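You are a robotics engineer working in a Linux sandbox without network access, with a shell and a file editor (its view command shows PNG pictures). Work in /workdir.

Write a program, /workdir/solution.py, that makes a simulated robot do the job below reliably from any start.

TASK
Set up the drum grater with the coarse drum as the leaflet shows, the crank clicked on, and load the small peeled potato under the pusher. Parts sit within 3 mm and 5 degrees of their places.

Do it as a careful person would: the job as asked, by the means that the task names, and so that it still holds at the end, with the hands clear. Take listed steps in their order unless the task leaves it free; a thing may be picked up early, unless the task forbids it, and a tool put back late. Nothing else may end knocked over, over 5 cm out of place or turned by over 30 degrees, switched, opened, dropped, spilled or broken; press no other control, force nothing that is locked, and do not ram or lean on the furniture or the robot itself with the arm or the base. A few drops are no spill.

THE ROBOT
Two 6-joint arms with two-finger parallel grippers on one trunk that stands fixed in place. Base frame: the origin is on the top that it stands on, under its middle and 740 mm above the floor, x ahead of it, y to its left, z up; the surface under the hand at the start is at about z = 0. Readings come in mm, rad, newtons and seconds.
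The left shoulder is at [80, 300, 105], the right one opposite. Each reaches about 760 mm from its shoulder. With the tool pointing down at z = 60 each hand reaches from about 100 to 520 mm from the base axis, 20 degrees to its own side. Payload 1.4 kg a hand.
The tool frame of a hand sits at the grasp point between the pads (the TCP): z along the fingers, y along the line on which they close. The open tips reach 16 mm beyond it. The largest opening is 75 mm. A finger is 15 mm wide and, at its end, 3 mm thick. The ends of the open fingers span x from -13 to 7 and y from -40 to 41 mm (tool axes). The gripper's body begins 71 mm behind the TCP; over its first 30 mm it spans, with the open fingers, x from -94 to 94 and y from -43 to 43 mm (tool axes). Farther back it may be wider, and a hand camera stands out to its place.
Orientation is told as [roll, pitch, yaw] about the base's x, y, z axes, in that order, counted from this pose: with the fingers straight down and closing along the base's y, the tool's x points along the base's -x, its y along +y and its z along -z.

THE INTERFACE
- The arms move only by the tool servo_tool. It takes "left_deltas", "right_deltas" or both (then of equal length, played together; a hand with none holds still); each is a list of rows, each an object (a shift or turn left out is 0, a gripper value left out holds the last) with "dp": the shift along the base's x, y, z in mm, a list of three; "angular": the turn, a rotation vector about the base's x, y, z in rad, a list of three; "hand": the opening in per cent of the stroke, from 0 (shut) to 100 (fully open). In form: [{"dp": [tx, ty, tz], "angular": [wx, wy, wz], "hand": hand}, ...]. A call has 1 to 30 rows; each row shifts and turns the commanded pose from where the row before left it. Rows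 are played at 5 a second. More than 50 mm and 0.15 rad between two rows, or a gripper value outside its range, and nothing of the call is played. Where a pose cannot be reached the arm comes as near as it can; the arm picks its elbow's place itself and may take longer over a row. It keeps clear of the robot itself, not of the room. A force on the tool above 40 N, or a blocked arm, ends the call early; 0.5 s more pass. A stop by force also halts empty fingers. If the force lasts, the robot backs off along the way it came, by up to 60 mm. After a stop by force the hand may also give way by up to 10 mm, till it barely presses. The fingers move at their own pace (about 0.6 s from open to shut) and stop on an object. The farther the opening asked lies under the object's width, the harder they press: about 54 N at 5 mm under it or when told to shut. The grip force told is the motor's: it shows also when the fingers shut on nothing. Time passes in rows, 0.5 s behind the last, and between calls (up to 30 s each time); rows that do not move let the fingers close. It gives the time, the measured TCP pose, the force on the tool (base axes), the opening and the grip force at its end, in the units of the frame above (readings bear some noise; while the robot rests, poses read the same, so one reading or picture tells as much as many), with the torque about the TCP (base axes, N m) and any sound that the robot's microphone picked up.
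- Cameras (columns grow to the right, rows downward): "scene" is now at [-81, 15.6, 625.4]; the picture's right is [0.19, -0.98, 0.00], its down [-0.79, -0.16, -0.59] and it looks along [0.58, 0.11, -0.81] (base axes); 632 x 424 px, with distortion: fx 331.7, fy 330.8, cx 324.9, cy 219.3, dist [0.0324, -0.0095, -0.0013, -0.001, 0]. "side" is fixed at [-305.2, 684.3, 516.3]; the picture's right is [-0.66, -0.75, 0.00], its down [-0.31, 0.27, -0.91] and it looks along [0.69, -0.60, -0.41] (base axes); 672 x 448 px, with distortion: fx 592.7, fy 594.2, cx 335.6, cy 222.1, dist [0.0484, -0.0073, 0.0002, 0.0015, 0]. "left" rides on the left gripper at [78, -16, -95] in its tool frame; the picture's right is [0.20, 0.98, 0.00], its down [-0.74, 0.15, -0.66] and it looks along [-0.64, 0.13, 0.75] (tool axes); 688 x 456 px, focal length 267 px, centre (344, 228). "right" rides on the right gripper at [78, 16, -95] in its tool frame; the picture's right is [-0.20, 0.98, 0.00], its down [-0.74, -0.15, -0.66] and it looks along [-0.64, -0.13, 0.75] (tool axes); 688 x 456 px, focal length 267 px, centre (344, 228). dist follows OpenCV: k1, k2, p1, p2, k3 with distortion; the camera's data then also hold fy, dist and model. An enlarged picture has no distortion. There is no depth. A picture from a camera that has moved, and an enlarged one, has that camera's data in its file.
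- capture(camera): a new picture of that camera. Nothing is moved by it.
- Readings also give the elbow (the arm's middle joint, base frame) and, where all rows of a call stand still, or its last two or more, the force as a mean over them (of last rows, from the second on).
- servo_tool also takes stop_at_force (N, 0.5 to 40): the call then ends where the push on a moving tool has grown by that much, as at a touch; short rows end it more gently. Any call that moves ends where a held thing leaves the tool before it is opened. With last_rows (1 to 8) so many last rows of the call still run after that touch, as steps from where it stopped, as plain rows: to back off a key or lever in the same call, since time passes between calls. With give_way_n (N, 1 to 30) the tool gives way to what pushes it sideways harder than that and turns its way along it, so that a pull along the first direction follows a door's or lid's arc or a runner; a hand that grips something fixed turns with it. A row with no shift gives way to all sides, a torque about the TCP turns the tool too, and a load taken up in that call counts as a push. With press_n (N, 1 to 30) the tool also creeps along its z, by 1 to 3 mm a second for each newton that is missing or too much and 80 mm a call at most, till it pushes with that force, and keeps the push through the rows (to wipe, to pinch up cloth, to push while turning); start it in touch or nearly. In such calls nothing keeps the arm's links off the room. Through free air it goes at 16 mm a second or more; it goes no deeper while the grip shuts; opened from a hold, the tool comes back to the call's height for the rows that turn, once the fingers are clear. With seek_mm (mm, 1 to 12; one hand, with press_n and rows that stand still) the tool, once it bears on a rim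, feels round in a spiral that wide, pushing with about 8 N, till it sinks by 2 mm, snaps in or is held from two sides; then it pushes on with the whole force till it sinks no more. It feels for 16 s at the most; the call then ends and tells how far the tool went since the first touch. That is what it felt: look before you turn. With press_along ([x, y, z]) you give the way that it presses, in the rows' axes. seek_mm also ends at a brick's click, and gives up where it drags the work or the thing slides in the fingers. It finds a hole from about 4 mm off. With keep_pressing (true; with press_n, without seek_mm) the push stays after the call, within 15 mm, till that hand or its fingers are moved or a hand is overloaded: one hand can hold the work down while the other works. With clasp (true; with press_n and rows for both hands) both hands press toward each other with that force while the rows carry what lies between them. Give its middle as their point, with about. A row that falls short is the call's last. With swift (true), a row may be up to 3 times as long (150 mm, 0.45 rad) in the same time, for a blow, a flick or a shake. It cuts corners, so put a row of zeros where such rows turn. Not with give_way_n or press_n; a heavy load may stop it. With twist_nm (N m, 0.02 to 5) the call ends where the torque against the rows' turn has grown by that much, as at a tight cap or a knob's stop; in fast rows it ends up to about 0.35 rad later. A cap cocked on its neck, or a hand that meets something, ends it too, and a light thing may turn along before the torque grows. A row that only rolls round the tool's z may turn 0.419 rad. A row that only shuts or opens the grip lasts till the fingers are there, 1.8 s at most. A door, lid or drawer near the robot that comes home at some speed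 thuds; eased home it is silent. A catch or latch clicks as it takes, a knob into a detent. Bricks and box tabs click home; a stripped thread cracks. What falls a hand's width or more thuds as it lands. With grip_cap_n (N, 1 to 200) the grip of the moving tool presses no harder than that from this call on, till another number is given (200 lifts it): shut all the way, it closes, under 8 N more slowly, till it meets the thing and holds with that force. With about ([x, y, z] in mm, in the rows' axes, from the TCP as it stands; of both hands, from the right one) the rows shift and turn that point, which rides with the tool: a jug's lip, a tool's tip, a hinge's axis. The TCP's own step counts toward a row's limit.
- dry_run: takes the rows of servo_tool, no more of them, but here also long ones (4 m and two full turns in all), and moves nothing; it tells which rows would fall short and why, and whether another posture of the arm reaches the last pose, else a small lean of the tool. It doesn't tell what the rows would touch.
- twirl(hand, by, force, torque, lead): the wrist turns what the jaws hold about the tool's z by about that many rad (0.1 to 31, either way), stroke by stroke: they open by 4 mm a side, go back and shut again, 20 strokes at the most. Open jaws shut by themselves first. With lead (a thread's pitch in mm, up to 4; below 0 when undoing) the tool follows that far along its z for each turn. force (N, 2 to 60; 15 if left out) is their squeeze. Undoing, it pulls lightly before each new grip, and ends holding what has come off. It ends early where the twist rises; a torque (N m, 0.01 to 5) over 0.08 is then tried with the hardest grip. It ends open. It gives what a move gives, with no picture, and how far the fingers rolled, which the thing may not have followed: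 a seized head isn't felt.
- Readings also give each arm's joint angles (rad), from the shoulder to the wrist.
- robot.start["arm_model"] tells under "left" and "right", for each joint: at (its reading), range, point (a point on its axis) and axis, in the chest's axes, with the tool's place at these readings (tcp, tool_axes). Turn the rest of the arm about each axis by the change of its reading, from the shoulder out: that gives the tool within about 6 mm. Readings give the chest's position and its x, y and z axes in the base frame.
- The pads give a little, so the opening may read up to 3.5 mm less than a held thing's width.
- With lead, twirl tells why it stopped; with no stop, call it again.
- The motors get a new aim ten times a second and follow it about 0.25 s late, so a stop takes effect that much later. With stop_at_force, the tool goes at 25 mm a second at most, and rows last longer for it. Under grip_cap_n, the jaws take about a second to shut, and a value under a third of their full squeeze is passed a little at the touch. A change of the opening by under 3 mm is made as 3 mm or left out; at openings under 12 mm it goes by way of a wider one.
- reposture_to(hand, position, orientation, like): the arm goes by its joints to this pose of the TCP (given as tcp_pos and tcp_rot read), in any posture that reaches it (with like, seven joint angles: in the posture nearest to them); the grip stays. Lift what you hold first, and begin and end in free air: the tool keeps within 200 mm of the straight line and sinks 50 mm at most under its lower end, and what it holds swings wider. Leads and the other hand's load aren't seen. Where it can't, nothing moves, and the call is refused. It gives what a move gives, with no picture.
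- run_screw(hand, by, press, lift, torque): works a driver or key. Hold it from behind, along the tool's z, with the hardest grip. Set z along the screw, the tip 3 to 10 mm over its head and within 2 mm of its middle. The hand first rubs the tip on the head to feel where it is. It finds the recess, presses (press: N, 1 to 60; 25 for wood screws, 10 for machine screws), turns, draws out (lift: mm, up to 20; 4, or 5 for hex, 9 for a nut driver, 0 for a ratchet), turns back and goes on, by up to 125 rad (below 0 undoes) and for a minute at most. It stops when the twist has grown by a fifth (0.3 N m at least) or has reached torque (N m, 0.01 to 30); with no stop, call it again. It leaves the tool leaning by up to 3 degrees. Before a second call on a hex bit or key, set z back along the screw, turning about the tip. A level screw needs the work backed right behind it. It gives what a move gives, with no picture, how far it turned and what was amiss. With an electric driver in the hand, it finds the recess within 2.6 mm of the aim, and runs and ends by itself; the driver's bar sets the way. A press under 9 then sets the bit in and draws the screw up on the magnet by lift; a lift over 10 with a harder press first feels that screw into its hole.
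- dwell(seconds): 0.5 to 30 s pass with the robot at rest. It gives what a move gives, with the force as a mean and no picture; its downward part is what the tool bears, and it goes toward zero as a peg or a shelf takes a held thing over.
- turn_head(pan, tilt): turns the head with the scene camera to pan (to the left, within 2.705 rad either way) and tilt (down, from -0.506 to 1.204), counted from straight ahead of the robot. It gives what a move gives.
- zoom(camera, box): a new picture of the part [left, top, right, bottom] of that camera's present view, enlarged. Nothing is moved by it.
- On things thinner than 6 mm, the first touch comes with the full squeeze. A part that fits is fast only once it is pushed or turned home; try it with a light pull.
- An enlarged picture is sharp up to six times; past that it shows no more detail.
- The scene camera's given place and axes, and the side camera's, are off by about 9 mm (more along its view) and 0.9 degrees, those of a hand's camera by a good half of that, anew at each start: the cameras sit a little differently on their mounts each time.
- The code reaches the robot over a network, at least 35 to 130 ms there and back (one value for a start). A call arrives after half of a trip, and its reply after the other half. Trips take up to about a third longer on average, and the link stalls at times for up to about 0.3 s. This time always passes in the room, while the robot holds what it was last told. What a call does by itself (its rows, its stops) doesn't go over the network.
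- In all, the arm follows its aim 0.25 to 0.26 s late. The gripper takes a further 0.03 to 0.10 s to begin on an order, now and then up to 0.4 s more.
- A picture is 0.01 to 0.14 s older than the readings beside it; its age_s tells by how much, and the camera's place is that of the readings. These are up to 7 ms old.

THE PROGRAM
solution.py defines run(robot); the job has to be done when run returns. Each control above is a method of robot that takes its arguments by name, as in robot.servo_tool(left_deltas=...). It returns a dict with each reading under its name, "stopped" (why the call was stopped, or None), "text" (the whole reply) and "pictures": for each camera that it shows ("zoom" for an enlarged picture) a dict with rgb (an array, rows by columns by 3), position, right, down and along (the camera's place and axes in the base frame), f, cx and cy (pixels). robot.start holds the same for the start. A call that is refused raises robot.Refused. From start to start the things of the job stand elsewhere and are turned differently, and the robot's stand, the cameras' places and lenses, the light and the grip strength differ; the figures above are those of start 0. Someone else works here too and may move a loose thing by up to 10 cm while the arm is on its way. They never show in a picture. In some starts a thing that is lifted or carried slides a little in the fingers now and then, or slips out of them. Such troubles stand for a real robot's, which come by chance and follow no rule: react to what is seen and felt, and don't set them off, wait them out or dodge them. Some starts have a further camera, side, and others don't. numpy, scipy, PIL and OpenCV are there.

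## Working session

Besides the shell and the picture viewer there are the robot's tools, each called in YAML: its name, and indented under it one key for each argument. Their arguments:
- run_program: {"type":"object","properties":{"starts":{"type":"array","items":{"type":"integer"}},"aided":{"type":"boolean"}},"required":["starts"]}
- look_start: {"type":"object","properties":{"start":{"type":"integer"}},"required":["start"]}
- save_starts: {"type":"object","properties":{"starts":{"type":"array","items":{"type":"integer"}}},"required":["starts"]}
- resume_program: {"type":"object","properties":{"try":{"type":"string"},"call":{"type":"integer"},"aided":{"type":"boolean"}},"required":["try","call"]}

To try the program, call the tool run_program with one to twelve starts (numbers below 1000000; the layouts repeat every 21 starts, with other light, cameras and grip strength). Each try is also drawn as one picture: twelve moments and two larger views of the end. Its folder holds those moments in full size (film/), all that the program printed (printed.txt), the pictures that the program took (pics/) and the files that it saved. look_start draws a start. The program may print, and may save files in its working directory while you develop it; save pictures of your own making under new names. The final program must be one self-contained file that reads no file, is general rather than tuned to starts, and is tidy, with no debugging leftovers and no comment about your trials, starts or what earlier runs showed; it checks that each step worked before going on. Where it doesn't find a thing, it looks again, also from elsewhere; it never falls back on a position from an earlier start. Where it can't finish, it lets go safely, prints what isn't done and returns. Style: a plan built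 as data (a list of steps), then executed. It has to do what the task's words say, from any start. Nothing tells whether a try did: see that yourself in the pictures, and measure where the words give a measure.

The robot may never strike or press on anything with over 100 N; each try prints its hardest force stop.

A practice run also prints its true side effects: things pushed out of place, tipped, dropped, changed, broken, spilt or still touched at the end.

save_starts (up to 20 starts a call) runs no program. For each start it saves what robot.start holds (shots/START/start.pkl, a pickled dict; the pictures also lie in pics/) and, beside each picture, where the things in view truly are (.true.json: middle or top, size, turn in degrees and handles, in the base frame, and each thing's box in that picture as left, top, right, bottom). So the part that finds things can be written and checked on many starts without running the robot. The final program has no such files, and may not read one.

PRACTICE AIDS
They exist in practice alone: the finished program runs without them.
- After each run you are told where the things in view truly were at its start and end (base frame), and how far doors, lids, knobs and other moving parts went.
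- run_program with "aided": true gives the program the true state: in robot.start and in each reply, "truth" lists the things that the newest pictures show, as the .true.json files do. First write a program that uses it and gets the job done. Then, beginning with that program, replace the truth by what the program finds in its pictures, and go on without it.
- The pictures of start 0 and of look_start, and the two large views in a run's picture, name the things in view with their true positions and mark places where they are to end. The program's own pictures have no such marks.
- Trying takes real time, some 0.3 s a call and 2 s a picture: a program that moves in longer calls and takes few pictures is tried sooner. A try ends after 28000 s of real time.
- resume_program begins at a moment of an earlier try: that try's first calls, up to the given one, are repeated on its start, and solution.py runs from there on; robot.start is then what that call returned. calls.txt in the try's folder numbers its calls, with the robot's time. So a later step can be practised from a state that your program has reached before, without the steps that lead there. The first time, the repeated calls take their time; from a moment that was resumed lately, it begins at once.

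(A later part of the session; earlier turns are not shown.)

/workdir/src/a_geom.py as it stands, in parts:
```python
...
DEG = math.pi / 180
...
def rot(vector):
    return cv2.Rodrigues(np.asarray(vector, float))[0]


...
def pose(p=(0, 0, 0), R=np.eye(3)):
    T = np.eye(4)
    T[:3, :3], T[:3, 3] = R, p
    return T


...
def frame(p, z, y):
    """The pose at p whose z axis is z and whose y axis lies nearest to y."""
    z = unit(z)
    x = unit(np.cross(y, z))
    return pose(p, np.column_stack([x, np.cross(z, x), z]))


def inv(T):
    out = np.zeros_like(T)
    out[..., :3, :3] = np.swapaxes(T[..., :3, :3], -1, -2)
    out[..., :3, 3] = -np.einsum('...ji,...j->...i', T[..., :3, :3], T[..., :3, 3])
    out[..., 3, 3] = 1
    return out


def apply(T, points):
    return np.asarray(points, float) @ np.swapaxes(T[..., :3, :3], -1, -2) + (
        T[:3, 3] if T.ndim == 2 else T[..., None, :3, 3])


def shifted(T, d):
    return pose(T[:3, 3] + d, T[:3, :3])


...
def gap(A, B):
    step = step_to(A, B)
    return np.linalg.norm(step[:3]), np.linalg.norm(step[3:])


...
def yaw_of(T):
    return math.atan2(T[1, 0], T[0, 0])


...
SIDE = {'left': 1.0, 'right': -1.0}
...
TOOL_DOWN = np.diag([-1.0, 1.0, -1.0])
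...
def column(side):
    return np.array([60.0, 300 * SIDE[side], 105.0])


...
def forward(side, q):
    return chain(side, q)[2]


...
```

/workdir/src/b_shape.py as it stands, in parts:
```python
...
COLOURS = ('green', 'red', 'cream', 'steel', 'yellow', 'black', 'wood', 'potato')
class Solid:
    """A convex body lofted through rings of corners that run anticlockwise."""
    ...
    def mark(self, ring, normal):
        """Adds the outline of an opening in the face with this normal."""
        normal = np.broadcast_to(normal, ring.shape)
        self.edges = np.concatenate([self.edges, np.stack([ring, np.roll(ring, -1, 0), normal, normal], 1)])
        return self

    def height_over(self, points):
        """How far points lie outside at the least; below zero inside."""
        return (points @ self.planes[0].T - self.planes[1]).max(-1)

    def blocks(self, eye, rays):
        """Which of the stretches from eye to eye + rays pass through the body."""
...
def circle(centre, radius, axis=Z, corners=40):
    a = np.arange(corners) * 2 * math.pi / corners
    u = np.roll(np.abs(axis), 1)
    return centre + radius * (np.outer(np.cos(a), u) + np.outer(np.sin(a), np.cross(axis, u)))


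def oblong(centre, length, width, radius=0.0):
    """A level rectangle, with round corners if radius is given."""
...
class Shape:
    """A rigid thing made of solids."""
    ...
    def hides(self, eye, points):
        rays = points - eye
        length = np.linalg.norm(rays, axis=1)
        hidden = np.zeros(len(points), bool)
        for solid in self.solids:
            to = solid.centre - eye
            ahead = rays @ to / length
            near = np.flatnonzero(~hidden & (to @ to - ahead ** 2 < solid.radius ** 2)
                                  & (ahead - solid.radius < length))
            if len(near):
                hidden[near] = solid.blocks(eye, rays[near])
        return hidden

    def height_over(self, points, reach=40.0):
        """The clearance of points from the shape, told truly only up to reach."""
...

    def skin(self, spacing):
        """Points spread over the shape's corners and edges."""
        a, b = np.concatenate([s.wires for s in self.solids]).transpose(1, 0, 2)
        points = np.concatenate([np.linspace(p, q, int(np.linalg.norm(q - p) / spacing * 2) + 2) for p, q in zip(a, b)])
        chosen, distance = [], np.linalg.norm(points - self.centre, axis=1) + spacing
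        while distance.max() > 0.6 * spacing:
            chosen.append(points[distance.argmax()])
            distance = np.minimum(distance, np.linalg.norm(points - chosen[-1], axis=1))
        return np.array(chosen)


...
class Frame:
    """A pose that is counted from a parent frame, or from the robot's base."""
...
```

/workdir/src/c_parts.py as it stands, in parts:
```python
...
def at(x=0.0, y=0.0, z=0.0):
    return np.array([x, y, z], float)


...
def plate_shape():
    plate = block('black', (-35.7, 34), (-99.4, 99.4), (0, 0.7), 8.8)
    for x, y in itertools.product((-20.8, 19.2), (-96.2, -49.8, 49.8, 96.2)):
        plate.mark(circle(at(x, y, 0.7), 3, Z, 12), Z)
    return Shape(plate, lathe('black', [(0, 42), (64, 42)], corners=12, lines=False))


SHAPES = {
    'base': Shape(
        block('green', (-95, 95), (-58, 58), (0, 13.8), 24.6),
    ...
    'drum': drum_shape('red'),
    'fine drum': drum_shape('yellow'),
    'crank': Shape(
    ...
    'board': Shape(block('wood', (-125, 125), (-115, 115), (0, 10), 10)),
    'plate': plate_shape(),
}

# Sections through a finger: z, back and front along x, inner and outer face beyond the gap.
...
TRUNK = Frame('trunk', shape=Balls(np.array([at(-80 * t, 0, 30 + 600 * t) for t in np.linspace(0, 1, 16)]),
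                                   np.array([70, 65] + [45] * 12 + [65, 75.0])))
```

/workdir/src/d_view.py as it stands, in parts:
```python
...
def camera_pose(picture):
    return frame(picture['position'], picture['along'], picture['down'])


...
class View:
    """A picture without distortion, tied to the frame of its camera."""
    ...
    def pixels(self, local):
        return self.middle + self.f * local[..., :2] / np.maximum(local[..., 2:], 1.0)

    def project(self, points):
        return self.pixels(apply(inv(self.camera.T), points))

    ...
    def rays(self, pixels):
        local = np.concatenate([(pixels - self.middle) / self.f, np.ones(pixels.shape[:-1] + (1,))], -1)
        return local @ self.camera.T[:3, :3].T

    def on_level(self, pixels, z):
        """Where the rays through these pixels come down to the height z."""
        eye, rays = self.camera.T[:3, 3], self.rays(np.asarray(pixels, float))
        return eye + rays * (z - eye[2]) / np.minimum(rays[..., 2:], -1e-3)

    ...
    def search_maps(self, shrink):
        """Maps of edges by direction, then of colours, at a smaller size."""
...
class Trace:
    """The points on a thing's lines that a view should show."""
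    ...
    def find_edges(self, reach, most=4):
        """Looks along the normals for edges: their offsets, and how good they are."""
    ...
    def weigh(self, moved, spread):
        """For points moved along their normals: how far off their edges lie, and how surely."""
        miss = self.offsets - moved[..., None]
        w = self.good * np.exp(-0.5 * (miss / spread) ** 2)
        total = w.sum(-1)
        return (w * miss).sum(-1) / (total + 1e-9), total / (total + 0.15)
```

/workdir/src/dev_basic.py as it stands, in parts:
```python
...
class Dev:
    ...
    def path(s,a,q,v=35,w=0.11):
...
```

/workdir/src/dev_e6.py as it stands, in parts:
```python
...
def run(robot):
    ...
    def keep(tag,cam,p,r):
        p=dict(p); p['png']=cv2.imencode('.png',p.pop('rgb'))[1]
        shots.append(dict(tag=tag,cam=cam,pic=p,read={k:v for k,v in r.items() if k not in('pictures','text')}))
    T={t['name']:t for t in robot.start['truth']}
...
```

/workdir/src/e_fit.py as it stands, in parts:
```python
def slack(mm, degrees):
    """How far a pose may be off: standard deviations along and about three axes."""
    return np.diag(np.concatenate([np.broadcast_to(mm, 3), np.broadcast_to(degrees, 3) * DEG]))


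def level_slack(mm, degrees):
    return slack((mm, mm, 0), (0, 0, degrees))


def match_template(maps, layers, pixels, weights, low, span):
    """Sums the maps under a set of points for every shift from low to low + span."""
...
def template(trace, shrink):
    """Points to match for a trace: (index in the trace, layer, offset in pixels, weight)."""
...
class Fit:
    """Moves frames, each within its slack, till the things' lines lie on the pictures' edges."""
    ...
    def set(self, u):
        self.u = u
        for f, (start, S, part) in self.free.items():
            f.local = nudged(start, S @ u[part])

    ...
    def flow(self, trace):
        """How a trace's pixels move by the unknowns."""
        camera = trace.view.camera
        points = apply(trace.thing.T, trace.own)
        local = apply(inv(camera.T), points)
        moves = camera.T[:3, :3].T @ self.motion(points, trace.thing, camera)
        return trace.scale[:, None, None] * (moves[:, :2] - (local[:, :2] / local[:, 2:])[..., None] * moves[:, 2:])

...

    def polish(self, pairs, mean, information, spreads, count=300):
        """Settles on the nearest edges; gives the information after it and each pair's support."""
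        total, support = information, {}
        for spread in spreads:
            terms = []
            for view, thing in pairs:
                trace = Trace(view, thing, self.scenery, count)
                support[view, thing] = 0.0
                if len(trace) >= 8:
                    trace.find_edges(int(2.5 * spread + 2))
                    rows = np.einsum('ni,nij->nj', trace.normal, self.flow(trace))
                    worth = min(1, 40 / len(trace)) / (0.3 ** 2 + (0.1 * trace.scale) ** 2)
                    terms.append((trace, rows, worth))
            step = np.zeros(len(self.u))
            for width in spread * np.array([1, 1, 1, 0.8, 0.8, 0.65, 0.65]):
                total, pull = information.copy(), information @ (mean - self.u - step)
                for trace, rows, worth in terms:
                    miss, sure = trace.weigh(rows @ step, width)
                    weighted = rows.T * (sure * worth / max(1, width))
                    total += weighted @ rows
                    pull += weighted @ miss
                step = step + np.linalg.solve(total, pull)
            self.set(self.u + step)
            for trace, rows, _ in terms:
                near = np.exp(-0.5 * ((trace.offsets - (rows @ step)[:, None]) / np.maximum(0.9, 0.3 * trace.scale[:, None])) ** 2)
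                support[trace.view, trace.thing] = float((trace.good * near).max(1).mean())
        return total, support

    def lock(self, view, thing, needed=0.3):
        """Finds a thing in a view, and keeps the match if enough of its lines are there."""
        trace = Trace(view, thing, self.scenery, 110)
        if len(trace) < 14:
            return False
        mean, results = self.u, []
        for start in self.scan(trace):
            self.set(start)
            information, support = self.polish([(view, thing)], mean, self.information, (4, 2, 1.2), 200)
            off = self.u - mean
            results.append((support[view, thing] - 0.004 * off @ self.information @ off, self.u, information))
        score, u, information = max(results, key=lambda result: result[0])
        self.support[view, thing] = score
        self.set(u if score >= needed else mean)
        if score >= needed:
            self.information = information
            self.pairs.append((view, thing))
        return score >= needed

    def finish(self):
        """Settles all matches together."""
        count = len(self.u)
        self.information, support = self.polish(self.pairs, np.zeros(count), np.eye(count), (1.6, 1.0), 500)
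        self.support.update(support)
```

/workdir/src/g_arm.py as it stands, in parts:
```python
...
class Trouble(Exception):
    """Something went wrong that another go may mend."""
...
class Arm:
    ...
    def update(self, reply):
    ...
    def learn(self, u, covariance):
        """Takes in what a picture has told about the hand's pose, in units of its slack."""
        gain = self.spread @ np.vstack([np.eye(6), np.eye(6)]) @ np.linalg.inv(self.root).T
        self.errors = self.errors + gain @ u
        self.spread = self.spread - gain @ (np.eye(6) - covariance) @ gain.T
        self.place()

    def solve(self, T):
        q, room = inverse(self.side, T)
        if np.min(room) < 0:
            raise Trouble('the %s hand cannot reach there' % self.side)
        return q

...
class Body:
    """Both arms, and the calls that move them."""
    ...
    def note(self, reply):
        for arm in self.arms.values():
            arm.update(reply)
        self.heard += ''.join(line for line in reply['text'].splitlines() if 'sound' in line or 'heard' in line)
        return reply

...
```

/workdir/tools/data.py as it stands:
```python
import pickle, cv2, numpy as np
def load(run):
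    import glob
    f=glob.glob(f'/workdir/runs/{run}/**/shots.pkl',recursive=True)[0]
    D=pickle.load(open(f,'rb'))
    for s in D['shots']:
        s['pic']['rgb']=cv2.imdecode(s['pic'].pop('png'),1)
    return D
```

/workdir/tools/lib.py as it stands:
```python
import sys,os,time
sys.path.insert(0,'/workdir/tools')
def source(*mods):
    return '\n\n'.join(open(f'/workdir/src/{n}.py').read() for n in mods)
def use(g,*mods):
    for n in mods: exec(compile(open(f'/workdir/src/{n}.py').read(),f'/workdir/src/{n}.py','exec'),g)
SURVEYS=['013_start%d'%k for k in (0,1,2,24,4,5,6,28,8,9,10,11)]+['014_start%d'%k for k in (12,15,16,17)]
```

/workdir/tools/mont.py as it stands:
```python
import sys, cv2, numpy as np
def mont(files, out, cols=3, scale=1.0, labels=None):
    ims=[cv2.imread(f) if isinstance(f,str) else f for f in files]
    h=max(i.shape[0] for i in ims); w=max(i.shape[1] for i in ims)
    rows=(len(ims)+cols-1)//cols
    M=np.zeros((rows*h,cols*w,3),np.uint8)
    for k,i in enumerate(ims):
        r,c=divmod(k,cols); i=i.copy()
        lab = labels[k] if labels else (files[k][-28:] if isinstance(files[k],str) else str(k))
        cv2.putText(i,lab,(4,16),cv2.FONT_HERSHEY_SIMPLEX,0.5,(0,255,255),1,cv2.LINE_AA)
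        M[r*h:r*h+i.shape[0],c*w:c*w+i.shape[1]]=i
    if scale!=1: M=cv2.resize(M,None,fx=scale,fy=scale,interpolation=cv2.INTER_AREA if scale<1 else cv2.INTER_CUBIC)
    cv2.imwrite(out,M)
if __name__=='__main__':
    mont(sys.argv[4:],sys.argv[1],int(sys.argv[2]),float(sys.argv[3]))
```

View /workdir/view/a.png

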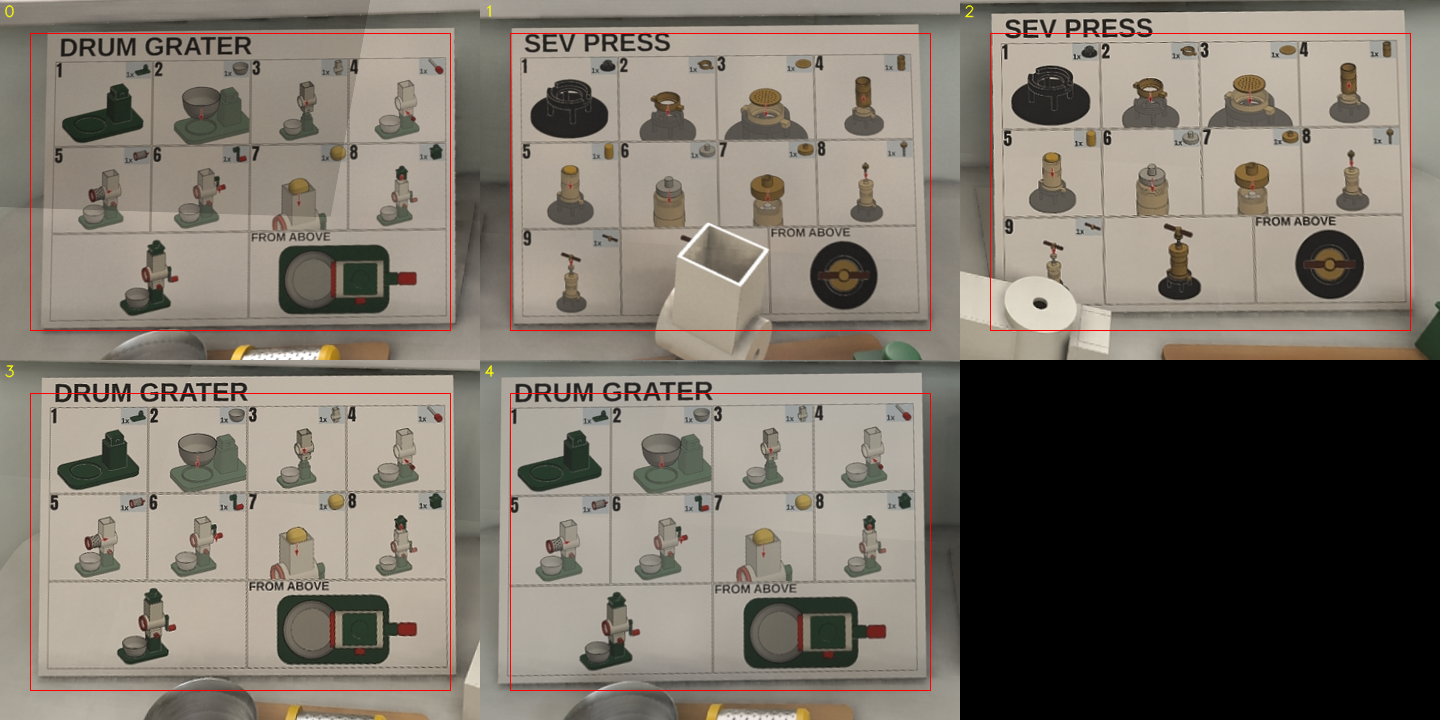

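```bash
cd /workdir && python - <<'EOF'
import re
s=open('src/c_parts.py').read()
s=s.replace('''SHAPES = {
''','''def leaflet_shape():
    """A card that leans back on a stand, its foot on the y axis."""
    up, out = at(0.451, 0, 0.893), at(-0.893, 0, 0.451)

    def outline(low, high, right, left):
        return np.array([low * up + left * Y, low * up + right * Y, high * up + right * Y, high * up + left * Y])

    card = Solid('cream', [outline(0, 297, -210, 210) - out, outline(0, 297, -210, 210)])
    for panel in ((8, 268, -201, 201), (94, 181, -201, 0), (94, 181, 0, 201)):
        card.mark(outline(*panel), out)
    return Shape(card, Solid('cream', [oblong(at(100), 190, 416), oblong(at(150, 0, 260), 30, 416)], False))


SHAPES = {
''')
s=s.replace("""    'plate': plate_shape(),
}
""","""    'leaflet': leaflet_shape(),
    'plate': plate_shape(),
}

# What a thing rests on: its own directions that can point up, the usual ones first.
RESTS = {
    'board': [[Z]], 'leaflet': [[Z]], 'base': [[Z]],
    'housing': [[Z], [X, Y, -Y], [-X, -Z]],
    'drum': [[Z], [X]], 'fine drum': [[Z]],
    'pusher': [[Z], [X, Y, -Z]],
    'bowl': [[Z]],
    'crank': [[Y, -Y]],
    'pin': [[at(0.34, 0, 0.94), at(-0.1, 0, 1)], [X]],
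    'potato': [[Z]],
}
ROUND = {'bowl': Z, 'drum': X, 'fine drum': X, 'pin': X, 'potato': X}


def resting(shape, up, spot, yaw):
    \"\"\"The pose of a shape that stands with this direction up and its middle over a spot.\"\"\"
    R = rot(yaw * Z) @ frame((0, 0, 0), up, Y if abs(up[1]) < 0.5 else X)[:3, :3].T
    return pose(spot - R @ shape.centre * [1, 1, 0] - (shape.corners @ R[2]).min() * Z, R)

""")
open('src/c_parts.py','w').write(s)
s=open('src/b_shape.py').read()
s=s.replace('''            if len(near):
                hidden[near] = solid.blocks(eye, rays[near])
''','''            if len(near) and (to @ to > (solid.radius + 12) ** 2 or solid.height_over(eye) > 12):
                hidden[near] = solid.blocks(eye, rays[near])
''')
open('src/b_shape.py','w').write(s)
EOF
cat > src/h_sight.py <<'EOF'
# ----------------------------------------------------------------------------
# Finding things and keeping track of them
# ----------------------------------------------------------------------------

HEAD_AIM = {'pan': -0.1, 'tilt': 0.95}
CELL = 100.0
CELLS = [at(x, y) for x in np.arange(50, 651, CELL) for y in np.arange(-600, 601, CELL)]
FLAT = ('board', 'leaflet', 'base')
# A thing's telling colour, the least of it that shows (square mm), and the least support for a find.
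SIGNS = {'board': ('wood', 9000, 0.3), 'leaflet': ('black', 300, 0.3), 'base': ('green', 6000, 0.4),
         'drum': ('red', 300, 0.4), 'fine drum': ('yellow', 300, 0.4), 'pusher': ('green', 1200, 0.4),
         'potato': ('potato', 300, 0.4), 'crank': ('green', 250, 0.4), 'pin': ('red', 80, 0.4),
         'housing': ('cream', 3000, 0.35), 'bowl': ('steel', 3000, 0.4)}


def root_of(covariance):
    values, vectors = np.linalg.eigh(covariance)
    return vectors * np.sqrt(np.where(values > 1e-10, values, 0))


def widened(S, more):
    return root_of(S @ S.T + more @ more.T)


def stitch(whole, tiles, size):
    """One picture, size times as large, from enlarged tiles of different brightness."""
    wanted = cv2.resize(whole.rgb, None, fx=size, fy=size).astype(np.float32)
    total, weight = np.zeros_like(wanted), np.full(wanted.shape[:2], 1e-6, np.float32)
    middle = size * (whole.middle + 0.5)
    for tile in tiles:
        k, rgb = size * whole.f / tile['f'], np.asarray(tile['rgb'], np.float32)
        M = np.column_stack([k * np.eye(2), middle - 0.5 - k * (np.array([tile['cx'], tile['cy']]) - 0.5)])
        fade = np.minimum(cv2.distanceTransform(np.pad(np.ones(rgb.shape[:2], np.uint8), 1), cv2.DIST_C, 3), 40)
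        fade = cv2.warpAffine(fade[1:-1, 1:-1] - 1, M, weight.shape[::-1])
        rgb = cv2.warpAffine(rgb, M, weight.shape[::-1])
        a, b = wanted[fade > 0][::37, 1], rgb[fade > 0][::37, 1]
        plain = (np.maximum(a, b) < 240) & (np.minimum(a, b) > 30)
        total += rgb * fade[..., None] * (np.median(a[plain] / b[plain]) if plain.any() else 1)
        weight += fade
    return {'rgb': total / weight[..., None], 'f': size * whole.f, 'cx': middle[0], 'cy': middle[1]}


class Sight:
    """What is known of where things are, and the looks that keep it true."""

    def __init__(self, body):
        self.body, self.robot, self.arms = body, body.robot, body.arms.values()
        self.things, self.head, self.whole = [], Frame('scene'), {}
        self.plates = [Frame(side + ' plate', pose(column(side) * [1, 1, 0]), SHAPES['plate']) for side in SIDE]
        for arm in self.arms:
            self.whole[arm.camera] = View(arm.camera, self.robot.start['pictures'][arm.side])
            arm.camera.slack = slack((5.5, 3, 5.5), 0.35)

    def __getitem__(self, name):
        for thing in self.things:
            if thing.name == name:
                return thing
        raise Trouble('the %s is not to be seen' % name)

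    def scenery(self):
        return [*self.things, *self.plates, TRUNK, *(f for arm in self.arms for f in (arm.hand, arm.links))]

    def level(self, spot):
        """The height of the table or board under a spot."""
        boards = [b for b in self.things if b.name == 'board']
        return 10.0 * any(b.shape.height_over(apply(inv(b.T), [at(*spot[:2], 5)]))[0] < 0 for b in boards)

    def panorama(self):
        """The whole table, sharp, from the head."""
        if self.head not in self.whole:
            self.body.note(self.robot.turn_head(**HEAD_AIM))
        picture = self.robot.capture(camera='scene')['pictures']['scene']
        if self.head not in self.whole:
            self.head.local, self.head.slack = camera_pose(picture), slack(9, 0.9)
        whole = self.whole[self.head] = View(self.head, picture)
        tile = whole.size // 3 + (10, 7)
        corners = [(whole.size - tile) * (i, j) // 2 for j in range(3) for i in range(3)]
        tiles = [self.robot.zoom(camera='scene', box=[*c.tolist(), *(c + tile).tolist()]) for c in corners]
        return View(self.head, stitch(whole, [t['pictures']['zoom'] for t in tiles], 3), whole.white)

    def guesses(self, thing, view, ups, cells):
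        """The poses in which a thing's lines best match the view, the best first."""
        colour, area, _ = SIGNS[thing.name]
        shape, found = thing.shape, []
        unclaimed = cv2.integral(view.colours[COLOURS.index(colour)] * self.unclaimed(view, colour))
        for cell in cells:
            spot = cell + self.level(cell) * Z
            middle = spot + shape.half.min() * Z
            scale = view.f / np.linalg.norm(middle - view.camera.T[:3, 3])
            pixel, reach = view.project(middle), (shape.radius + 0.4 * CELL) * scale
            (x0, y0), (x1, y1) = np.clip([pixel - reach, pixel + reach], 0, view.size).astype(int)
            if unclaimed[y1, x1] - unclaimed[y0, x1] - unclaimed[y1, x0] + unclaimed[y0, x0] < area * scale ** 2:
                continue
            shrink = int(np.clip(shape.radius * scale / 16, 2, 6))
            maps = view.search_maps(shrink)
            reach = np.ceil(np.abs(view.project(middle + 0.55 * CELL * np.array([X + Y, X - Y])) - pixel).max(0) / shrink)
            reach = reach.astype(int)
            for up in ups:
                for yaw in self.headings(thing, up):
                    thing.local = resting(shape, up, spot, yaw)
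                    trace = Trace(view, thing, (), 110)
                    if len(trace) > 20:
                        index, layers, offsets, weights = template(trace, shrink)
                        score = match_template(maps, layers, (trace.pixels[index] + offsets + 0.5) / shrink - 0.5,
                                               weights, -reach, 2 * reach + 1)
                        best = np.unravel_index(score.argmax(), score.shape)
                        place = view.on_level(pixel + shrink * (best[::-1] - reach), middle[2])
                        found.append((score[best], shifted(thing.local, place - middle)))
        return [T for _, T in sorted(found, key=lambda item: -item[0])]

    @staticmethod
    def headings(thing, up):
        if thing.name == 'leaflet':
            return np.arange(-12, 13, 4) * DEG
        if thing.name == 'board':
            return np.arange(0, 180, 6) * DEG
        if abs(up @ ROUND.get(thing.name, at())) > 0.9:
            return [0.0]
        return np.arange(0, 360, {'base': 8, 'potato': 90}.get(thing.name, 12)) * DEG

    def unclaimed(self, view, colour):
        """Where in the view a colour is not that of a thing already found."""
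        free = np.ones(view.size[::-1], np.float32)
        for thing in self.things:
            for solid in thing.shape.solids:
                if COLOURS[solid.colour] == colour != 'cream' or thing.name == 'leaflet' and colour != 'cream':
                    outline = cv2.convexHull(view.project(apply(thing.T, solid.corners)).astype(np.int32))
                    cv2.fillConvexPoly(free, outline, 0)
        return free

    def overlap(self, thing):
        """How deep a thing lies in the others."""
        points = apply(thing.T, thing.shape.skin(20))
        others = [o for o in self.scenery() if o is not thing and o.name != 'board']
        return -min(o.shape.height_over(apply(inv(o.T), points)).min() for o in others)

    def search(self, name, view):
        """Looks all over the view for a thing, and adds it to those known."""
        thing, needed = Frame(name, shape=SHAPES[name]), SIGNS[name][2]
        cells = [c for c in CELLS if name == 'leaflet' or c[0] < 600]
        best = needed, None
        for ups in RESTS[name]:
            tried = []
            for T in self.guesses(thing, view, ups, cells):
                thing.local = T
                if any(gap(T, U)[0] < 15 and gap(T, U)[1] < 0.35 for U in tried) or self.overlap(thing) > 14:
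                    continue
                tried.append(T)
                play = level_slack(10, 5) if name in FLAT else slack((6, 6, 4), (6, 6, 7))
                fit = Fit({thing: play, self.head: self.head.slack * (name in FLAT)}, self.scenery())
                if fit.lock(view, thing, best[0]) and self.overlap(thing) < 10:
                    best = fit.support[view, thing], thing.local
                print('   ', name, np.round(thing.centre), np.round(thing.T[2, :3], 1), round(yaw_of(thing.T) / DEG), round(fit.support.get((view, thing), 0), 2)) if DEBUG else 0
                fit.set(0 * fit.u)
                if len(tried) == 8:
                    break
            if best[0] > needed + 0.2:
                break
        if best[1] is not None:
            thing.local, thing.slack = best[1], level_slack(12, 2) if name in FLAT else slack(4, 3)
            self.things.append(thing)
        return best[1] is not None

    def keep(self, fit):
        """Stores what a fit has told of each frame."""
        covariance = np.linalg.inv(fit.information)
        for f, (_, S, part) in fit.free.items():
            f.slack = root_of(S @ covariance[part, part] @ S.T)
        for arm in self.arms:
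            if arm.hand in fit.free:
                part = fit.free[arm.hand][2]
                arm.learn(fit.u[part], covariance[part, part])

    def calibrate(self, view):
        """Finds where the head's camera truly sits, from the arms' plates and the flat things."""
        flat = [t for t in self.things if t.name in FLAT]
        fit = Fit({self.head: self.head.slack, **{t: t.slack for t in flat},
                   **{p: level_slack(0.5, 0.2) for p in self.plates}}, self.scenery())
        for thing in flat + self.plates:
            fit.lock(view, thing, 0.25)
        fit.finish()
        print('calib', [(t.name, round(s, 2)) for (v, t), s in fit.support.items()]) if DEBUG else 0
        self.keep(fit)
EOF
cat > tools/t6.py <<'EOF'
from lib import *
from data import load
from mont import mont
use(globals(),'a_geom','b_shape','c_parts','d_view','e_fit','f_space','g_arm','h_sight','dev_truth')
DEBUG=len(sys.argv)==2
class Replay:
    def __init__(s,D):
        s.S=D['shots']; s.start=dict(s.S[0]['read'],pictures={x['cam']:x['pic'] for x in s.S[:2]}); s.k=3
    def turn_head(s,**k): return dict(s.S[2]['read'],text='')
    def capture(s,camera): s.k=3; return {'pictures':{'scene':s.S[2]['pic']}}
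    def zoom(s,**k): s.k+=1; return {'pictures':{'zoom':s.S[s.k-1]['pic']}}
def draw(view,things,scenery):
    im=np.clip(view.rgb,0,255).astype(np.uint8)[...,::-1].copy()
    for t in things:
        for p in Trace(view,t,scenery,500).pixels: cv2.circle(im,tuple(np.rint(p*16).astype(int).tolist()),8,(255,0,255),-1,cv2.LINE_AA,4)
    return im
if __name__=='__main__':
  for run in (sys.argv[1:] or SURVEYS):
    D=load(run); B=Body(Replay(D)); S=Sight(B); t0=time.time()
    view=S.panorama(); tt=[]
    for name in ('board','board','leaflet','leaflet','base',0,'drum','fine drum','pusher','potato','crank','pin','housing','bowl'):
        t=time.time()
        if not name: S.calibrate(view)
        elif not S.search(name,view): print('MISSING',name)
        tt.append(round(time.time()-t))
    out=[]
    for n,t in D['extra'].items():
        k='leaflet' if 'leaflet' in n else TRUE.get(n)
        c=[f for f in S.things if f.name==k]
        if c:
            d=min((f.centre-t['centre'] for f in c),key=lambda d:np.linalg.norm(d))
            if k in('board','leaflet'): d=d[:2]
            out.append('%s %s'%(k[:4],','.join('%d'%round(x) for x in d)))
    print(run,'|'.join(sorted(out)),tt,flush=True)
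    cv2.imwrite('view/s_%s.png'%run[4:],draw(view,S.things+S.plates,S.scenery()))
EOF
python - <<'EOF'
s=open('/workdir/src/b_shape.py').read()
s=s.replace('''    def skin(self, spacing):''','''    @functools.lru_cache(maxsize=200)
    def skin(self, spacing):''')
open('/workdir/src/b_shape.py','w').write(s)
EOF
OMP_NUM_THREADS=1 python tools/t6.py 013_start0
```

```text
Traceback (most recent call last):
  File "/workdir/tools/t6.py", line 20, in <module>
    view=S.panorama(); tt=[]
  File "/workdir/src/h_sight.py", line 71, in panorama
    self.body.note(self.robot.turn_head(**HEAD_AIM))
    ~~~~~~~~~~~~~~^^^^^^^^^^^^^^^^^^^^^^^^^^^^^^^^^^
  File "/workdir/src/g_arm.py", line 130, in note
    arm.update(reply)
    ~~~~~~~~~~^^^^^^^
  File "/workdir/src/g_arm.py", line 43, in update
    read = inverse(self.side, read_pose(reply, self.side))[0]
                              ~~~~~~~~~^^^^^^^^^^^^^^^^^^
  File "/workdir/src/a_geom.py", line 162, in read_pose
    R = Rotation.from_euler('xyz', reply[side + '_tcp_rot']).as_matrix() @ TOOL_DOWN
                                   ~~~~~^^^^^^^^^^^^^^^^^^^
KeyError: 'left_tcp_rot'
```

```bash
cd /workdir && python - <<'EOF'
s=open('tools/t6.py').read()
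s=s.replace("return dict(s.S[2]['read'],text='')","""
        r={'text':''}
        for a,m in SIDE.items():
            T=forward(a,[1.65*m,-0.1,1.55,1.3,0,0])
            r.update({a+'_tcp_pos':T[:3,3],a+'_tcp_rot':Rotation.from_matrix(T[:3,:3]@TOOL_DOWN).as_euler('xyz'),a+'_opening':75,a+'_ft_force':[0,0,0]})
        return r""")
open('tools/t6.py','w').write(s)
EOF
OMP_NUM_THREADS=1 python tools/t6.py 013_start0
```

```text
    board [379. 260.   5.] [0. 0. 1.] 0 0
    board [362. 263.   5.] [0. 0. 1.] 90 0
    board [ 372. -214.    5.] [0. 0. 1.] 96 0
    board [ 384. -207.    5.] [0. 0. 1.] 6 0
    board [377. 256.   5.] [0. 0. 1.] 174 0
    board [399. 265.   5.] [0. 0. 1.] 90 0
    board [396. 254.   5.] [0. 0. 1.] 0 0
    board [395. 250.   5.] [0. 0. 1.] 174 0
MISSING board
    board [379. 260.   5.] [0. 0. 1.] 0 0
    board [362. 263.   5.] [0. 0. 1.] 90 0
    board [ 372. -214.    5.] [0. 0. 1.] 96 0
    board [ 384. -207.    5.] [0. 0. 1.] 6 0
    board [377. 256.   5.] [0. 0. 1.] 174 0
    board [399. 265.   5.] [0. 0. 1.] 90 0
    board [396. 254.   5.] [0. 0. 1.] 0 0
    board [395. 250.   5.] [0. 0. 1.] 174 0
MISSING board
    leaflet [610. 289. 133.] [0. 0. 1.] -4 0
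    leaflet [ 620. -169.  133.] [0. 0. 1.] 0 0
    leaflet [610. 243. 133.] [0. 0. 1.] 0 0
    leaflet [608.  84. 133.] [0. 0. 1.] 4 0
    leaflet [615.  42. 133.] [0. 0. 1.] 4 0
    leaflet [608. 268. 133.] [0. 0. 1.] 0 0
    leaflet [605. 220. 133.] [0. 0. 1.] 0 0
    leaflet [611. 488. 133.] [0. 0. 1.] 0 0
MISSING leaflet
    leaflet [610. 289. 133.] [0. 0. 1.] -4 0
    leaflet [ 620. -169.  133.] [0. 0. 1.] 0 0
    leaflet [610. 243. 133.] [0. 0. 1.] 0 0
    leaflet [608.  84. 133.] [0. 0. 1.] 4 0
    leaflet [615.  42. 133.] [0. 0. 1.] 4 0
    leaflet [608. 268. 133.] [0. 0. 1.] 0 0
    leaflet [605. 220. 133.] [0. 0. 1.] 0 0
    leaflet [611. 488. 133.] [0. 0. 1.] 0 0
MISSING leaflet
    base [296.  32.  52.] [0. 0. 1.] 8 0
    base [296.  32.  52.] [0. 0. 1.] -176 0
    base [289.  46.  52.] [0. 0. 1.] 24 0
    base [289.  46.  52.] [0. 0. 1.] -160 0
    base [272.  -9.  52.] [0. 0. 1.] -72 0
    base [256.  59.  52.] [0. 0. 1.] 96 0
    base [306.  44.  52.] [0. 0. 1.] -168 0
    base [296.  24.  52.] [0. 0. 1.] 32 0
MISSING base
calib []
    drum [314. 213.  30.] [0. 0. 1.] -96 0
    drum [310. 238.  30.] [0. 0. 1.] 96 0
    drum [304. 215.  30.] [0. 0. 1.] -72 0
    drum [309. 237.  30.] [0. 0. 1.] 72 0
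    drum [327. 217.  29.] [0. 0. 1.] -108 0
    drum [293. 205.  30.] [0. 0. 1.] -60 0
    drum [374. 220.  30.] [0. 0. 1.] 12 0
    drum [300. 237.  30.] [0. 0. 1.] 120 0
    drum [569. 245.  54.] [1. 0. 0.] 0 0
    drum [378. 226.  54.] [1. 0. 0.] 0 0
    drum [275. 223.  54.] [1. 0. 0.] 0 0
    drum [275. 158.  54.] [1. 0. 0.] 0 0
    drum [326. 235.  54.] [1. 0. 0.] 0 0
    drum [411. 211.  54.] [1. 0. 0.] 0 0
    drum [ 292. -280.   54.] [1. 0. 0.] 0 0
    drum [ 386. -292.   54.] [1. 0. 0.] 0 0
MISSING drum
    fine drum [419. 215.  30.] [0. 0. 1.] -96 0
    fine drum [416. 238.  30.] [0. 0. 1.] 96 0
    fine drum [411. 214.  30.] [0. 0. 1.] -84 0
    fine drum [404. 214.  30.] [0. 0. 1.] -72 0
    fine drum [414. 239.  30.] [0. 0. 1.] 72 0
    fine drum [418. 245.  29.] [0. 0. 1.] 108 0
    fine drum [431. 217.  29.] [0. 0. 1.] -108 0
    fine drum [395. 207.  30.] [0. 0. 1.] -60 0
MISSING fine drum
    pusher [ 414. -305.   37.] [0. 0. 1.] -84 0
    pusher [ 414. -305.   37.] [0. 0. 1.] 96 0
    pusher [ 414. -305.   37.] [0. 0. 1.] -168 0
    pusher [ 414. -305.   37.] [0. 0. 1.] 12 0
    pusher [329.  42.  37.] [0. 0. 1.] 12 0
    pusher [228.  49.  37.] [0. 0. 1.] -84 0
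    pusher [333.  42.  37.] [0. 0. 1.] -168 0
    pusher [ 414. -305.   37.] [0. 0. 1.] -60 0
    pusher [240.  25.  37.] [ 0.  0. -1.] -36 0
    pusher [318.  39.  37.] [ 0.  0. -1.] 180 0
    pusher [318.  39.  37.] [ 0.  0. -1.] 0 0
    pusher [240.  25.  37.] [ 0.  0. -1.] 144 0
    pusher [240.  28.  37.] [ 0.  0. -1.] -132 0
    pusher [261.  21.  27.] [0. 1. 0.] 54 0
    pusher [240.  28.  37.] [ 0.  0. -1.] 48 0
    pusher [322.  39.  29.] [1. 0. 0.] 0 0
MISSING pusher
    potato [195. 324.  21.] [0. 0. 1.] -90 0
    potato [195. 324.  21.] [0. 0. 1.] 90 0
    potato [195. 327.  21.] [0. 0. 1.] 180 0
    potato [195. 323.  21.] [0. 0. 1.] 0 0
    potato [ 348. -281.   21.] [0. 0. 1.] 0 0
    potato [ 352. -282.   21.] [0. 0. 1.] 180 0
    potato [ 340. -282.   21.] [0. 0. 1.] 90 0
    potato [ 341. -280.   21.] [0. 0. 1.] -90 0
MISSING potato
    crank [ 329. -278.   11.] [0. 1. 0.] -78 0
    crank [249. -11.  11.] [ 0. -1.  0.] -102 0
    crank [353.  44.  11.] [0. 1. 0.] -66 0
    crank [354.  58.  11.] [0. 1. 0.] -90 0
    crank [298.  57.  11.] [0. 1. 0.] 66 0
    crank [231.  59.  11.] [0. 1. 0.] 126 0
    crank [293.  53.  11.] [0. 1. 0.] -102 0
    crank [231.  23.  11.] [0. 1. 0.] 6 0
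MISSING crank
    pin [ 299. -161.   21.] [0.3 0.  0.9] 12 0
    pin [ 297. -162.    7.] [-0.1  0.   1. ] 0 0
    pin [ 387. -275.    7.] [-0.1  0.   1. ] 24 0
    pin [321. 169.  21.] [0.3 0.  0.9] -108 0
    pin [ 384. -275.   21.] [0.3 0.  0.9] 24 0
    pin [347. 226.  21.] [0.3 0.  0.9] 96 0
    pin [ 351. -269.   21.] [0.3 0.  0.9] 108 0
    pin [345. 252.  21.] [0.3 0.  0.9] -108 0
    pin [311. 196.  37.] [1. 0. 0.] 0 0
    pin [ 358. -298.   37.] [1. 0. 0.] 0 0
    pin [ 273. -162.   37.] [1. 0. 0.] 0 0
    pin [566. 142.  37.] [1. 0. 0.] 0 0
    pin [415. 218.  37.] [1. 0. 0.] 0 0
    pin [515. 158.  37.] [1. 0. 0.] 0 0
    pin [306. 272.  37.] [1. 0. 0.] 0 0
    pin [ 304. -152.   37.] [1. 0. 0.] 0 0
MISSING pin
    housing [ 449. -146.   78.] [0. 0. 1.] -132 0
    housing [ 449. -146.   78.] [0. 0. 1.] 60 0
    housing [ 451. -158.   78.] [0. 0. 1.] 144 0
    housing [ 451. -158.   78.] [0. 0. 1.] -36 0
    housing [ 452. -149.   78.] [0. 0. 1.] -108 0
    housing [ 449. -146.   78.] [0. 0. 1.] 36 0
    housing [530. 110.  78.] [0. 0. 1.] 180 0
    housing [520.  56.  78.] [0. 0. 1.] 0 0
    housing [ 90. 495.  32.] [ 0. -1.  0.] -126 0
    housing [ 100. -584.   32.] [0. 1. 0.] 114 0
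    housing [ 90. 495.  32.] [0. 1. 0.] 54 0
    housing [583.  59.  41.] [1. 0. 0.] 0 0
    housing [  97. -574.   41.] [1. 0. 0.] 0 0
    housing [ 100. -584.   32.] [ 0. -1.  0.] -66 0
    housing [575.  59.  41.] [1. 0. 0.] 0 0
    housing [ 497. -171.   32.] [0. 1. 0.] 66 0
    housing [544. 115.  78.] [ 0.  0. -1.] 180 0
    housing [591.  59.  41.] [-1.  0.  0.] 0 0
    housing [ 107. -600.   41.] [-1.  0.  0.] 0 0
    housing [558.   5.  78.] [ 0.  0. -1.] -168 0
    housing [544. 115.  78.] [ 0.  0. -1.] 0 0
    housing [ 514. -172.   41.] [-1.  0.  0.] 0 0
    housing [542.  -5.  78.] [ 0.  0. -1.] 84 0
    housing [575.  59.  41.] [-1.  0.  0.] 0 0
MISSING housing
    bowl [415. 341.  24.] [0. 0. 1.] 0 0
    bowl [233.  12.  24.] [0. 0. 1.] 0 0
    bowl [420. 182.  24.] [0. 0. 1.] 0 0
    bowl [544. 207.  24.] [0. 0. 1.] 0 0
    bowl [ 564. -279.   24.] [0. 0. 1.] 0 0
    bowl [279. 181.  24.] [0. 0. 1.] 0 0
    bowl [362. 181.  24.] [0. 0. 1.] 0 0
    bowl [252. 454.  24.] [0. 0. 1.] 0 0
MISSING bowl
013_start0  [2, 2, 1, 1, 1, 0, 2, 0, 3, 1, 2, 1, 12, 0]
```

```bash
cd /workdir && python - <<'EOF'
s=open('src/h_sight.py').read()
s=s.replace("*self.plates, TRUNK, *(f","*self.plates, *(f")
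import re
s=re.sub(r"                print\('   ', name.*\n","                LOG.append((name, np.round(thing.centre), np.round(thing.T[2, :3], 1), round(yaw_of(thing.T) / DEG), round(fit.support.get((view, thing), 0), 2)))  # DEV\n",s)
s=re.sub(r"        print\('calib'.*\n","        LOG.extend((t.name, round(s, 2)) for (v, t), s in fit.support.items())  # DEV\n",s)
s=s.replace("HEAD_AIM =","LOG = []  # DEV\nHEAD_AIM =",1)
open('src/h_sight.py','w').write(s)
s=open('tools/t6.py').read()
s=s.replace("        tt.append(round(time.time()-t))\n","""        tt.append(round(time.time()-t))
        sc.append('%s %s'%(str(name)[:3],'/'.join('%d'%(100*x[-1]) for x in (sorted(LOG,key=lambda x:-x[-1])[:3] if name else LOG))))
        if DEBUG: print(*LOG,sep='\\n') if name==DEBUG else 0
        LOG.clear()
""").replace("tt=[]","tt=[]; sc=[]").replace("tt,flush=True)","sum(tt),'s\\n    ',' '.join(sc),flush=True)").replace("DEBUG=len(sys.argv)==2","DEBUG=os.environ.get('D')")
open('tools/t6.py','w').write(s)
EOF
export OMP_NUM_THREADS=1; python tools/t6.py 013_start0 013_start1 013_start2 > /tmp/o1 & python tools/t6.py 013_start8 013_start6 013_start5; wait; cat /tmp/o1
```

```text
013_start8 base 0,1,0|boar -1,-1|boar 0,0|bowl 3,2,-4|cran 3,-4,-5|drum 2,2,-5|fine 1,1,-2|hous 1,0,-1|leaf 12,1|leaf 12,500|pin 14,-139,-20|pota -12,-10,28|push 7,-8,-8 30 s
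     boa 89/88/69 boa 62/59/51 lea 64/63/56 lea 90/83/56 bas 73/68/66 0 88/59/56/68/87/87 dru 66/66/56 fin 67/56/49 pus 64/64/63 pot 63/62/59 cra 67/63/56 pin 47/46/34 hou 83/80/53 bow 80/72/40
013_start6 base 1,0,0|boar 0,-1|boar 0,0|bowl 1,1,-1|cran 3,-4,-5|drum 2,2,-4|fine -1,1,1|hous 1,-1,1|leaf 1,527|leaf 27,18|pin 15,-139,-20|pota -11,-9,29|push 9,-10,-11 30 s
     boa 78/65/63 boa 64/63/61 lea 63/62/57 lea 62/62/57 bas 64/55/55 0 76/65/23/23/62/87/86 dru 62/61/50 fin 56/54/38 pus 62/60/60 pot 49/46/41 cra 63/24/22 pin 77/42/21 hou 69/67/61 bow 74/63/39
MISSING pusher
MISSING potato
013_start5 base 0,0,0|boar 0,-1|boar 0,0|bowl 4,2,-6|cran 3,-4,-5|drum 1,1,-2|fine 0,1,0|hous -1,0,1|leaf 12,0|leaf 7,-470|pin 244,335,5 23 s
     boa 73/72/50 boa 50/50/48 lea 59/57/56 lea 81/57/56 bas 60/50/32 0 71/48/46/73/57/88/87 dru 64/63/54 fin 56/56/50 pus 36/32/31 pot 40/39/36 cra 59/31/27 pin 44/44/33 hou 75/61/39 bow 84/73/37
MISSING potato
013_start0 base 0,0,0|boar 0,0|boar 0,0|bowl 3,2,-4|cran 2,-1,-3|drum -1,1,0|fine -1,0,1|hous -1,0,2|leaf 14,0|leaf 9,467|pin -1,0,1|push 5,-3,-6 21 s
     boa 68/63/61 boa 63/61/52 lea 60/60/57 lea 68/60/60 bas 65/62/33 0 68/59/71/49/62/63/74 dru 66/63/56 fin 62/62/56 pus 59/59/56 pot 30/28/15 cra 60/24/18 pin 48/41/37 hou 81/79/64 bow 73/69/46
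013_start1 base 0,0,0|boar -1,0|boar 0,-1|bowl 1,1,-3|cran 3,-4,-5|drum 0,1,-1|fine -2,1,1|hous 1,-1,0|leaf 14,1|pin 2,-1,-4|pota -7,-2,15|push 4,-5,-5 22 s
     boa 70/70/65 boa 65/65/64 lea 56/52/43 lea 86/52/41 bas 72/66/66 0 69/60/49/70/84/86 dru 66/54/51 fin 61/60/49 pus 67/65/62 pot 80/79/38 cra 67/56/21 pin 56/48/36 hou 72/67/66 bow 78/61/52
013_start2 base 0,0,0|boar 0,0|boar 0,0|bowl 1,2,-3|cran 1,-2,-3|drum -1,1,1|fine 0,1,-1|hous 2,-1,-1|leaf 14,1|leaf 28,442|pin 3,-1,-8|pota 4,5,-7|push 5,-5,-8 21 s
     boa 81/74/60 boa 74/66/60 lea 64/63/63 lea 83/73/64 bas 70/63/62 0 80/71/54/47/69/86/86 dru 67/59/56 fin 74/73/63 pus 72/71/70 pot 61/61/54 cra 67/56/56 pin 52/37/30 hou 75/69/69 bow 77/69/52
```

```bash
cd /workdir && python - <<'EOF'
s=open('src/e_fit.py').read()
a=s.index("    def polish("); b=s.index("    def lock(")
s=s[:a]+'''    def polish(self, pairs, mean, information, spreads, count=300):
        """Settles on the nearest edges; gives the information after it and each pair's support.

        Each match has two more unknowns of its own: the thing may show a little swollen or scaled.
        """
        known, size = len(self.u), len(self.u) + 2 * len(pairs)
        prior, support = np.eye(size), dict.fromkeys(pairs, 0.0)
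        prior[:known, :known] = information
        for spread in spreads:
            terms = []
            for k, (view, thing) in enumerate(pairs):
                trace = Trace(view, thing, self.scenery, count)
                if len(trace) >= 8:
                    trace.find_edges(int(2.5 * spread + 2))
                    rough = ROUGHNESS.get(thing.name, 0.1) * trace.scale
                    rows = np.zeros((len(trace), size))
                    rows[:, :known] = np.einsum('ni,nij->nj', trace.normal, self.flow(trace))
                    rows[:, known + 2 * k] = trace.outline * np.hypot(0.3, rough)
                    rows[:, known + 2 * k + 1] = 0.003 * (trace.normal * (trace.pixels - trace.pixels.mean(0))).sum(1)
                    terms.append((trace, rows, rough, min(1, 40 / len(trace)) / (0.3 ** 2 + rough ** 2)))
            step, away = np.zeros(size), np.append(mean - self.u, np.zeros(size - known))
            for width in spread * np.array([1, 1, 1, 0.8, 0.8, 0.65, 0.65]):
                total, pull = prior.copy(), prior @ (away - step)
                for trace, rows, rough, worth in terms:
                    miss, sure = trace.weigh(rows @ step, np.maximum(width, rough)[:, None])
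                    weighted = rows.T * (sure * worth / max(1, width))
                    total += weighted @ rows
                    pull += weighted @ miss
                step = step + np.linalg.solve(total, pull)
            self.set(self.u + step[:known])
            for trace, rows, rough, _ in terms:
                miss = (trace.offsets - (rows @ step)[:, None]) / np.maximum(0.9, 0.2 * trace.scale + rough)[:, None]
                support[trace.view, trace.thing] = float((trace.good * np.exp(-0.5 * miss ** 2)).max(1).mean())
        return np.linalg.inv(np.linalg.inv(total)[:known, :known]), support

'''+s[b:]
open('src/e_fit.py','w').write(s)
s=open('src/c_parts.py').read()
s=s.replace("ROUND = {","ROUGHNESS = {'potato': 1.0, 'leaflet': 0.7}    # mm, where a shape is known less well than usual\nROUND = {")
open('src/c_parts.py','w').write(s)
s=open('src/h_sight.py').read()
s=s.replace("""        points = apply(thing.T, thing.shape.skin(20))
        others = [o for o in self.scenery() if o is not thing and o.name != 'board']
""","""        points = apply(thing.T, np.vstack([thing.shape.skin(20), *(s.centre for s in thing.shape.solids)]))
        others = [o for o in self.scenery() if o is not thing and (o.name != 'board' or thing.name == 'board')]
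""")
s=s.replace("""                fit = Fit({thing: play, self.head: self.head.slack * (name in FLAT)}, self.scenery())
                if fit.lock(view, thing, best[0]) and self.overlap(thing) < 10:
                    best = fit.support[view, thing], thing.local
""","""                fit = Fit({thing: play, self.head: self.head.slack * (name in FLAT)}, self.scenery())
                if fit.lock(view, thing, best[0]) and self.overlap(thing) < 8:
                    trace = Trace(view, thing, self.scenery())
                    score = fit.support[view, thing] * min(1, 0.2 + len(trace) / trace.unhidden)
                    best = max(best, (score, thing.local), key=lambda find: find[0])
""")
s=s.replace("slack((6, 6, 4), (6, 6, 7))","slack((6, 6, 2), (6, 6, 7))")
s=s.replace("any(gap(T, U)[0] < 15 and gap(T, U)[1] < 0.35 for U in tried) or self.overlap(thing) > 14","any(gap(T, U)[0] < 15 and gap(T, U)[1] < 0.35 for U in tried) or self.overlap(thing) > 14")
s=s.replace("""        return -min(o.shape""","""        if thing.name == 'board':
            return max([200 - np.linalg.norm(o.centre - thing.centre) for o in others if o.name == 'board'], default=0)
        return -min(o.shape""")
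open('src/h_sight.py','w').write(s)
EOF
export OMP_NUM_THREADS=1; python tools/t6.py 013_start0 013_start1 013_start2 > /tmp/o1 & python tools/t6.py 013_start8 013_start6 013_start5; wait; cat /tmp/o1; python - <<'EOF'
import cv2,sys
sys.path.insert(0,'/workdir/tools')
from mont import mont
mont([cv2.imread('/workdir/view/s_start%d.png'%k)[350:1050,200:1850] for k in (5,0)],'/workdir/view/a.png',1,0.85)
EOF
```

```text
013_start8 base 0,1,0|boar -1,-1|boar -1,1|bowl 2,1,-2|cran 0,0,-1|drum 2,2,-4|fine 1,1,-3|hous -1,0,0|leaf 10,2|leaf 13,-1|pin -3,3,4|pota 0,-1,1|push 3,-3,-5 27 s
     boa 90/89/64 boa 62/59/51 lea 62/62/61 lea 61/61/60 bas 74/69/66 0 90/62/56/57/73/88/87 dru 66/65/56 fin 66/65/59 pus 64/64/62 pot 90/90/67 cra 65/53/37 pin 79/55/47 hou 83/80/53 bow 80/72/24
013_start6 base 0,0,0|boar -1,0|boar 0,0|bowl 2,1,-4|cran 1,-1,-2|drum 1,2,-4|fine 1,1,-2|hous 2,-1,-2|leaf -10,510|leaf 11,2|pin -3,2,5|pota 0,0,0|push -2,2,1 27 s
     boa 77/64/63 boa 63/63/61 lea 64/62/61 lea 62/61/60 bas 64/57/56 0 75/63/96/54/65/87/87 dru 64/62/50 fin 56/47/46 pus 65/64/63 pot 86/86/75 cra 59/55/23 pin 51/44/31 hou 69/65/62 bow 72/63/42
MISSING pusher
013_start5 base -1,0,0|boar -1,0|boar -1,0|bowl 2,1,-4|cran 0,0,-1|drum 1,1,-3|fine 3,2,-4|hous 0,0,-1|leaf 10,0|leaf 12,0|pin -2,2,3|pota 3,2,-10 20 s
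     boa 71/69/50 boa 50/50/48 lea 62/61/60 lea 61/60/56 bas 59/50/31 0 71/48/52/56/60/88/87 dru 64/63/55 fin 56/56/51 pus 19/19/17 pot 65/65/50 cra 53/47/45 pin 52/42/31 hou 76/62/38 bow 84/73/26
013_start0 base 0,0,0|boar -1,0|boar -1,0|bowl 9,7,-12|cran -1,1,0|drum -1,1,-1|fine 0,1,-1|hous 0,0,0|leaf 10,-1|leaf 10,0|pin -2,1,3|pota -1,-1,1|push 1,0,-2 18 s
     boa 67/62/60 boa 62/60/52 lea 68/66/65 lea 67/65/61 bas 64/59/35 0 66/64/56/55/64/62/74 dru 65/61/57 fin 62/62/54 pus 60/57/56 pot 66/66/51 cra 52/46/28 pin 53/50/44 hou 82/64/62 bow 78/68/49
013_start1 base 0,0,0|boar -1,0|boar -1,0|bowl 1,0,-3|cran 1,-1,-3|drum 0,1,-2|fine 0,1,-2|hous 1,-1,-2|leaf 11,2|pin -1,2,0|pota 0,0,-2|push -1,0,-1 19 s
     boa 70/69/65 boa 66/65/65 lea 59/59/50 lea 71/59/52 bas 72/66/66 0 74/64/56/55/72/85/86 dru 66/55/54 fin 61/59/50 pus 66/66/63 pot 92/92/55 cra 67/62/60 pin 64/56/33 hou 73/71/69 bow 79/61/23
013_start2 base -1,0,0|boar -1,0|boar -1,0|bowl 6,6,-10|cran 0,0,-1|drum -1,1,-1|fine 0,1,-1|hous 2,-1,-2|leaf 12,1|leaf 13,-1|pin 2,-1,-6|pota 1,1,0|push 3,-3,-6 19 s
     boa 82/74/60 boa 74/67/60 lea 69/68/67 lea 76/63/63 bas 69/64/62 0 81/74/64/61/69/86/87 dru 66/66/32 fin 74/74/60 pus 75/72/71 pot 73/73/72 cra 60/52/40 pin 49/43/39 hou 75/71/69 bow 80/70/25
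```

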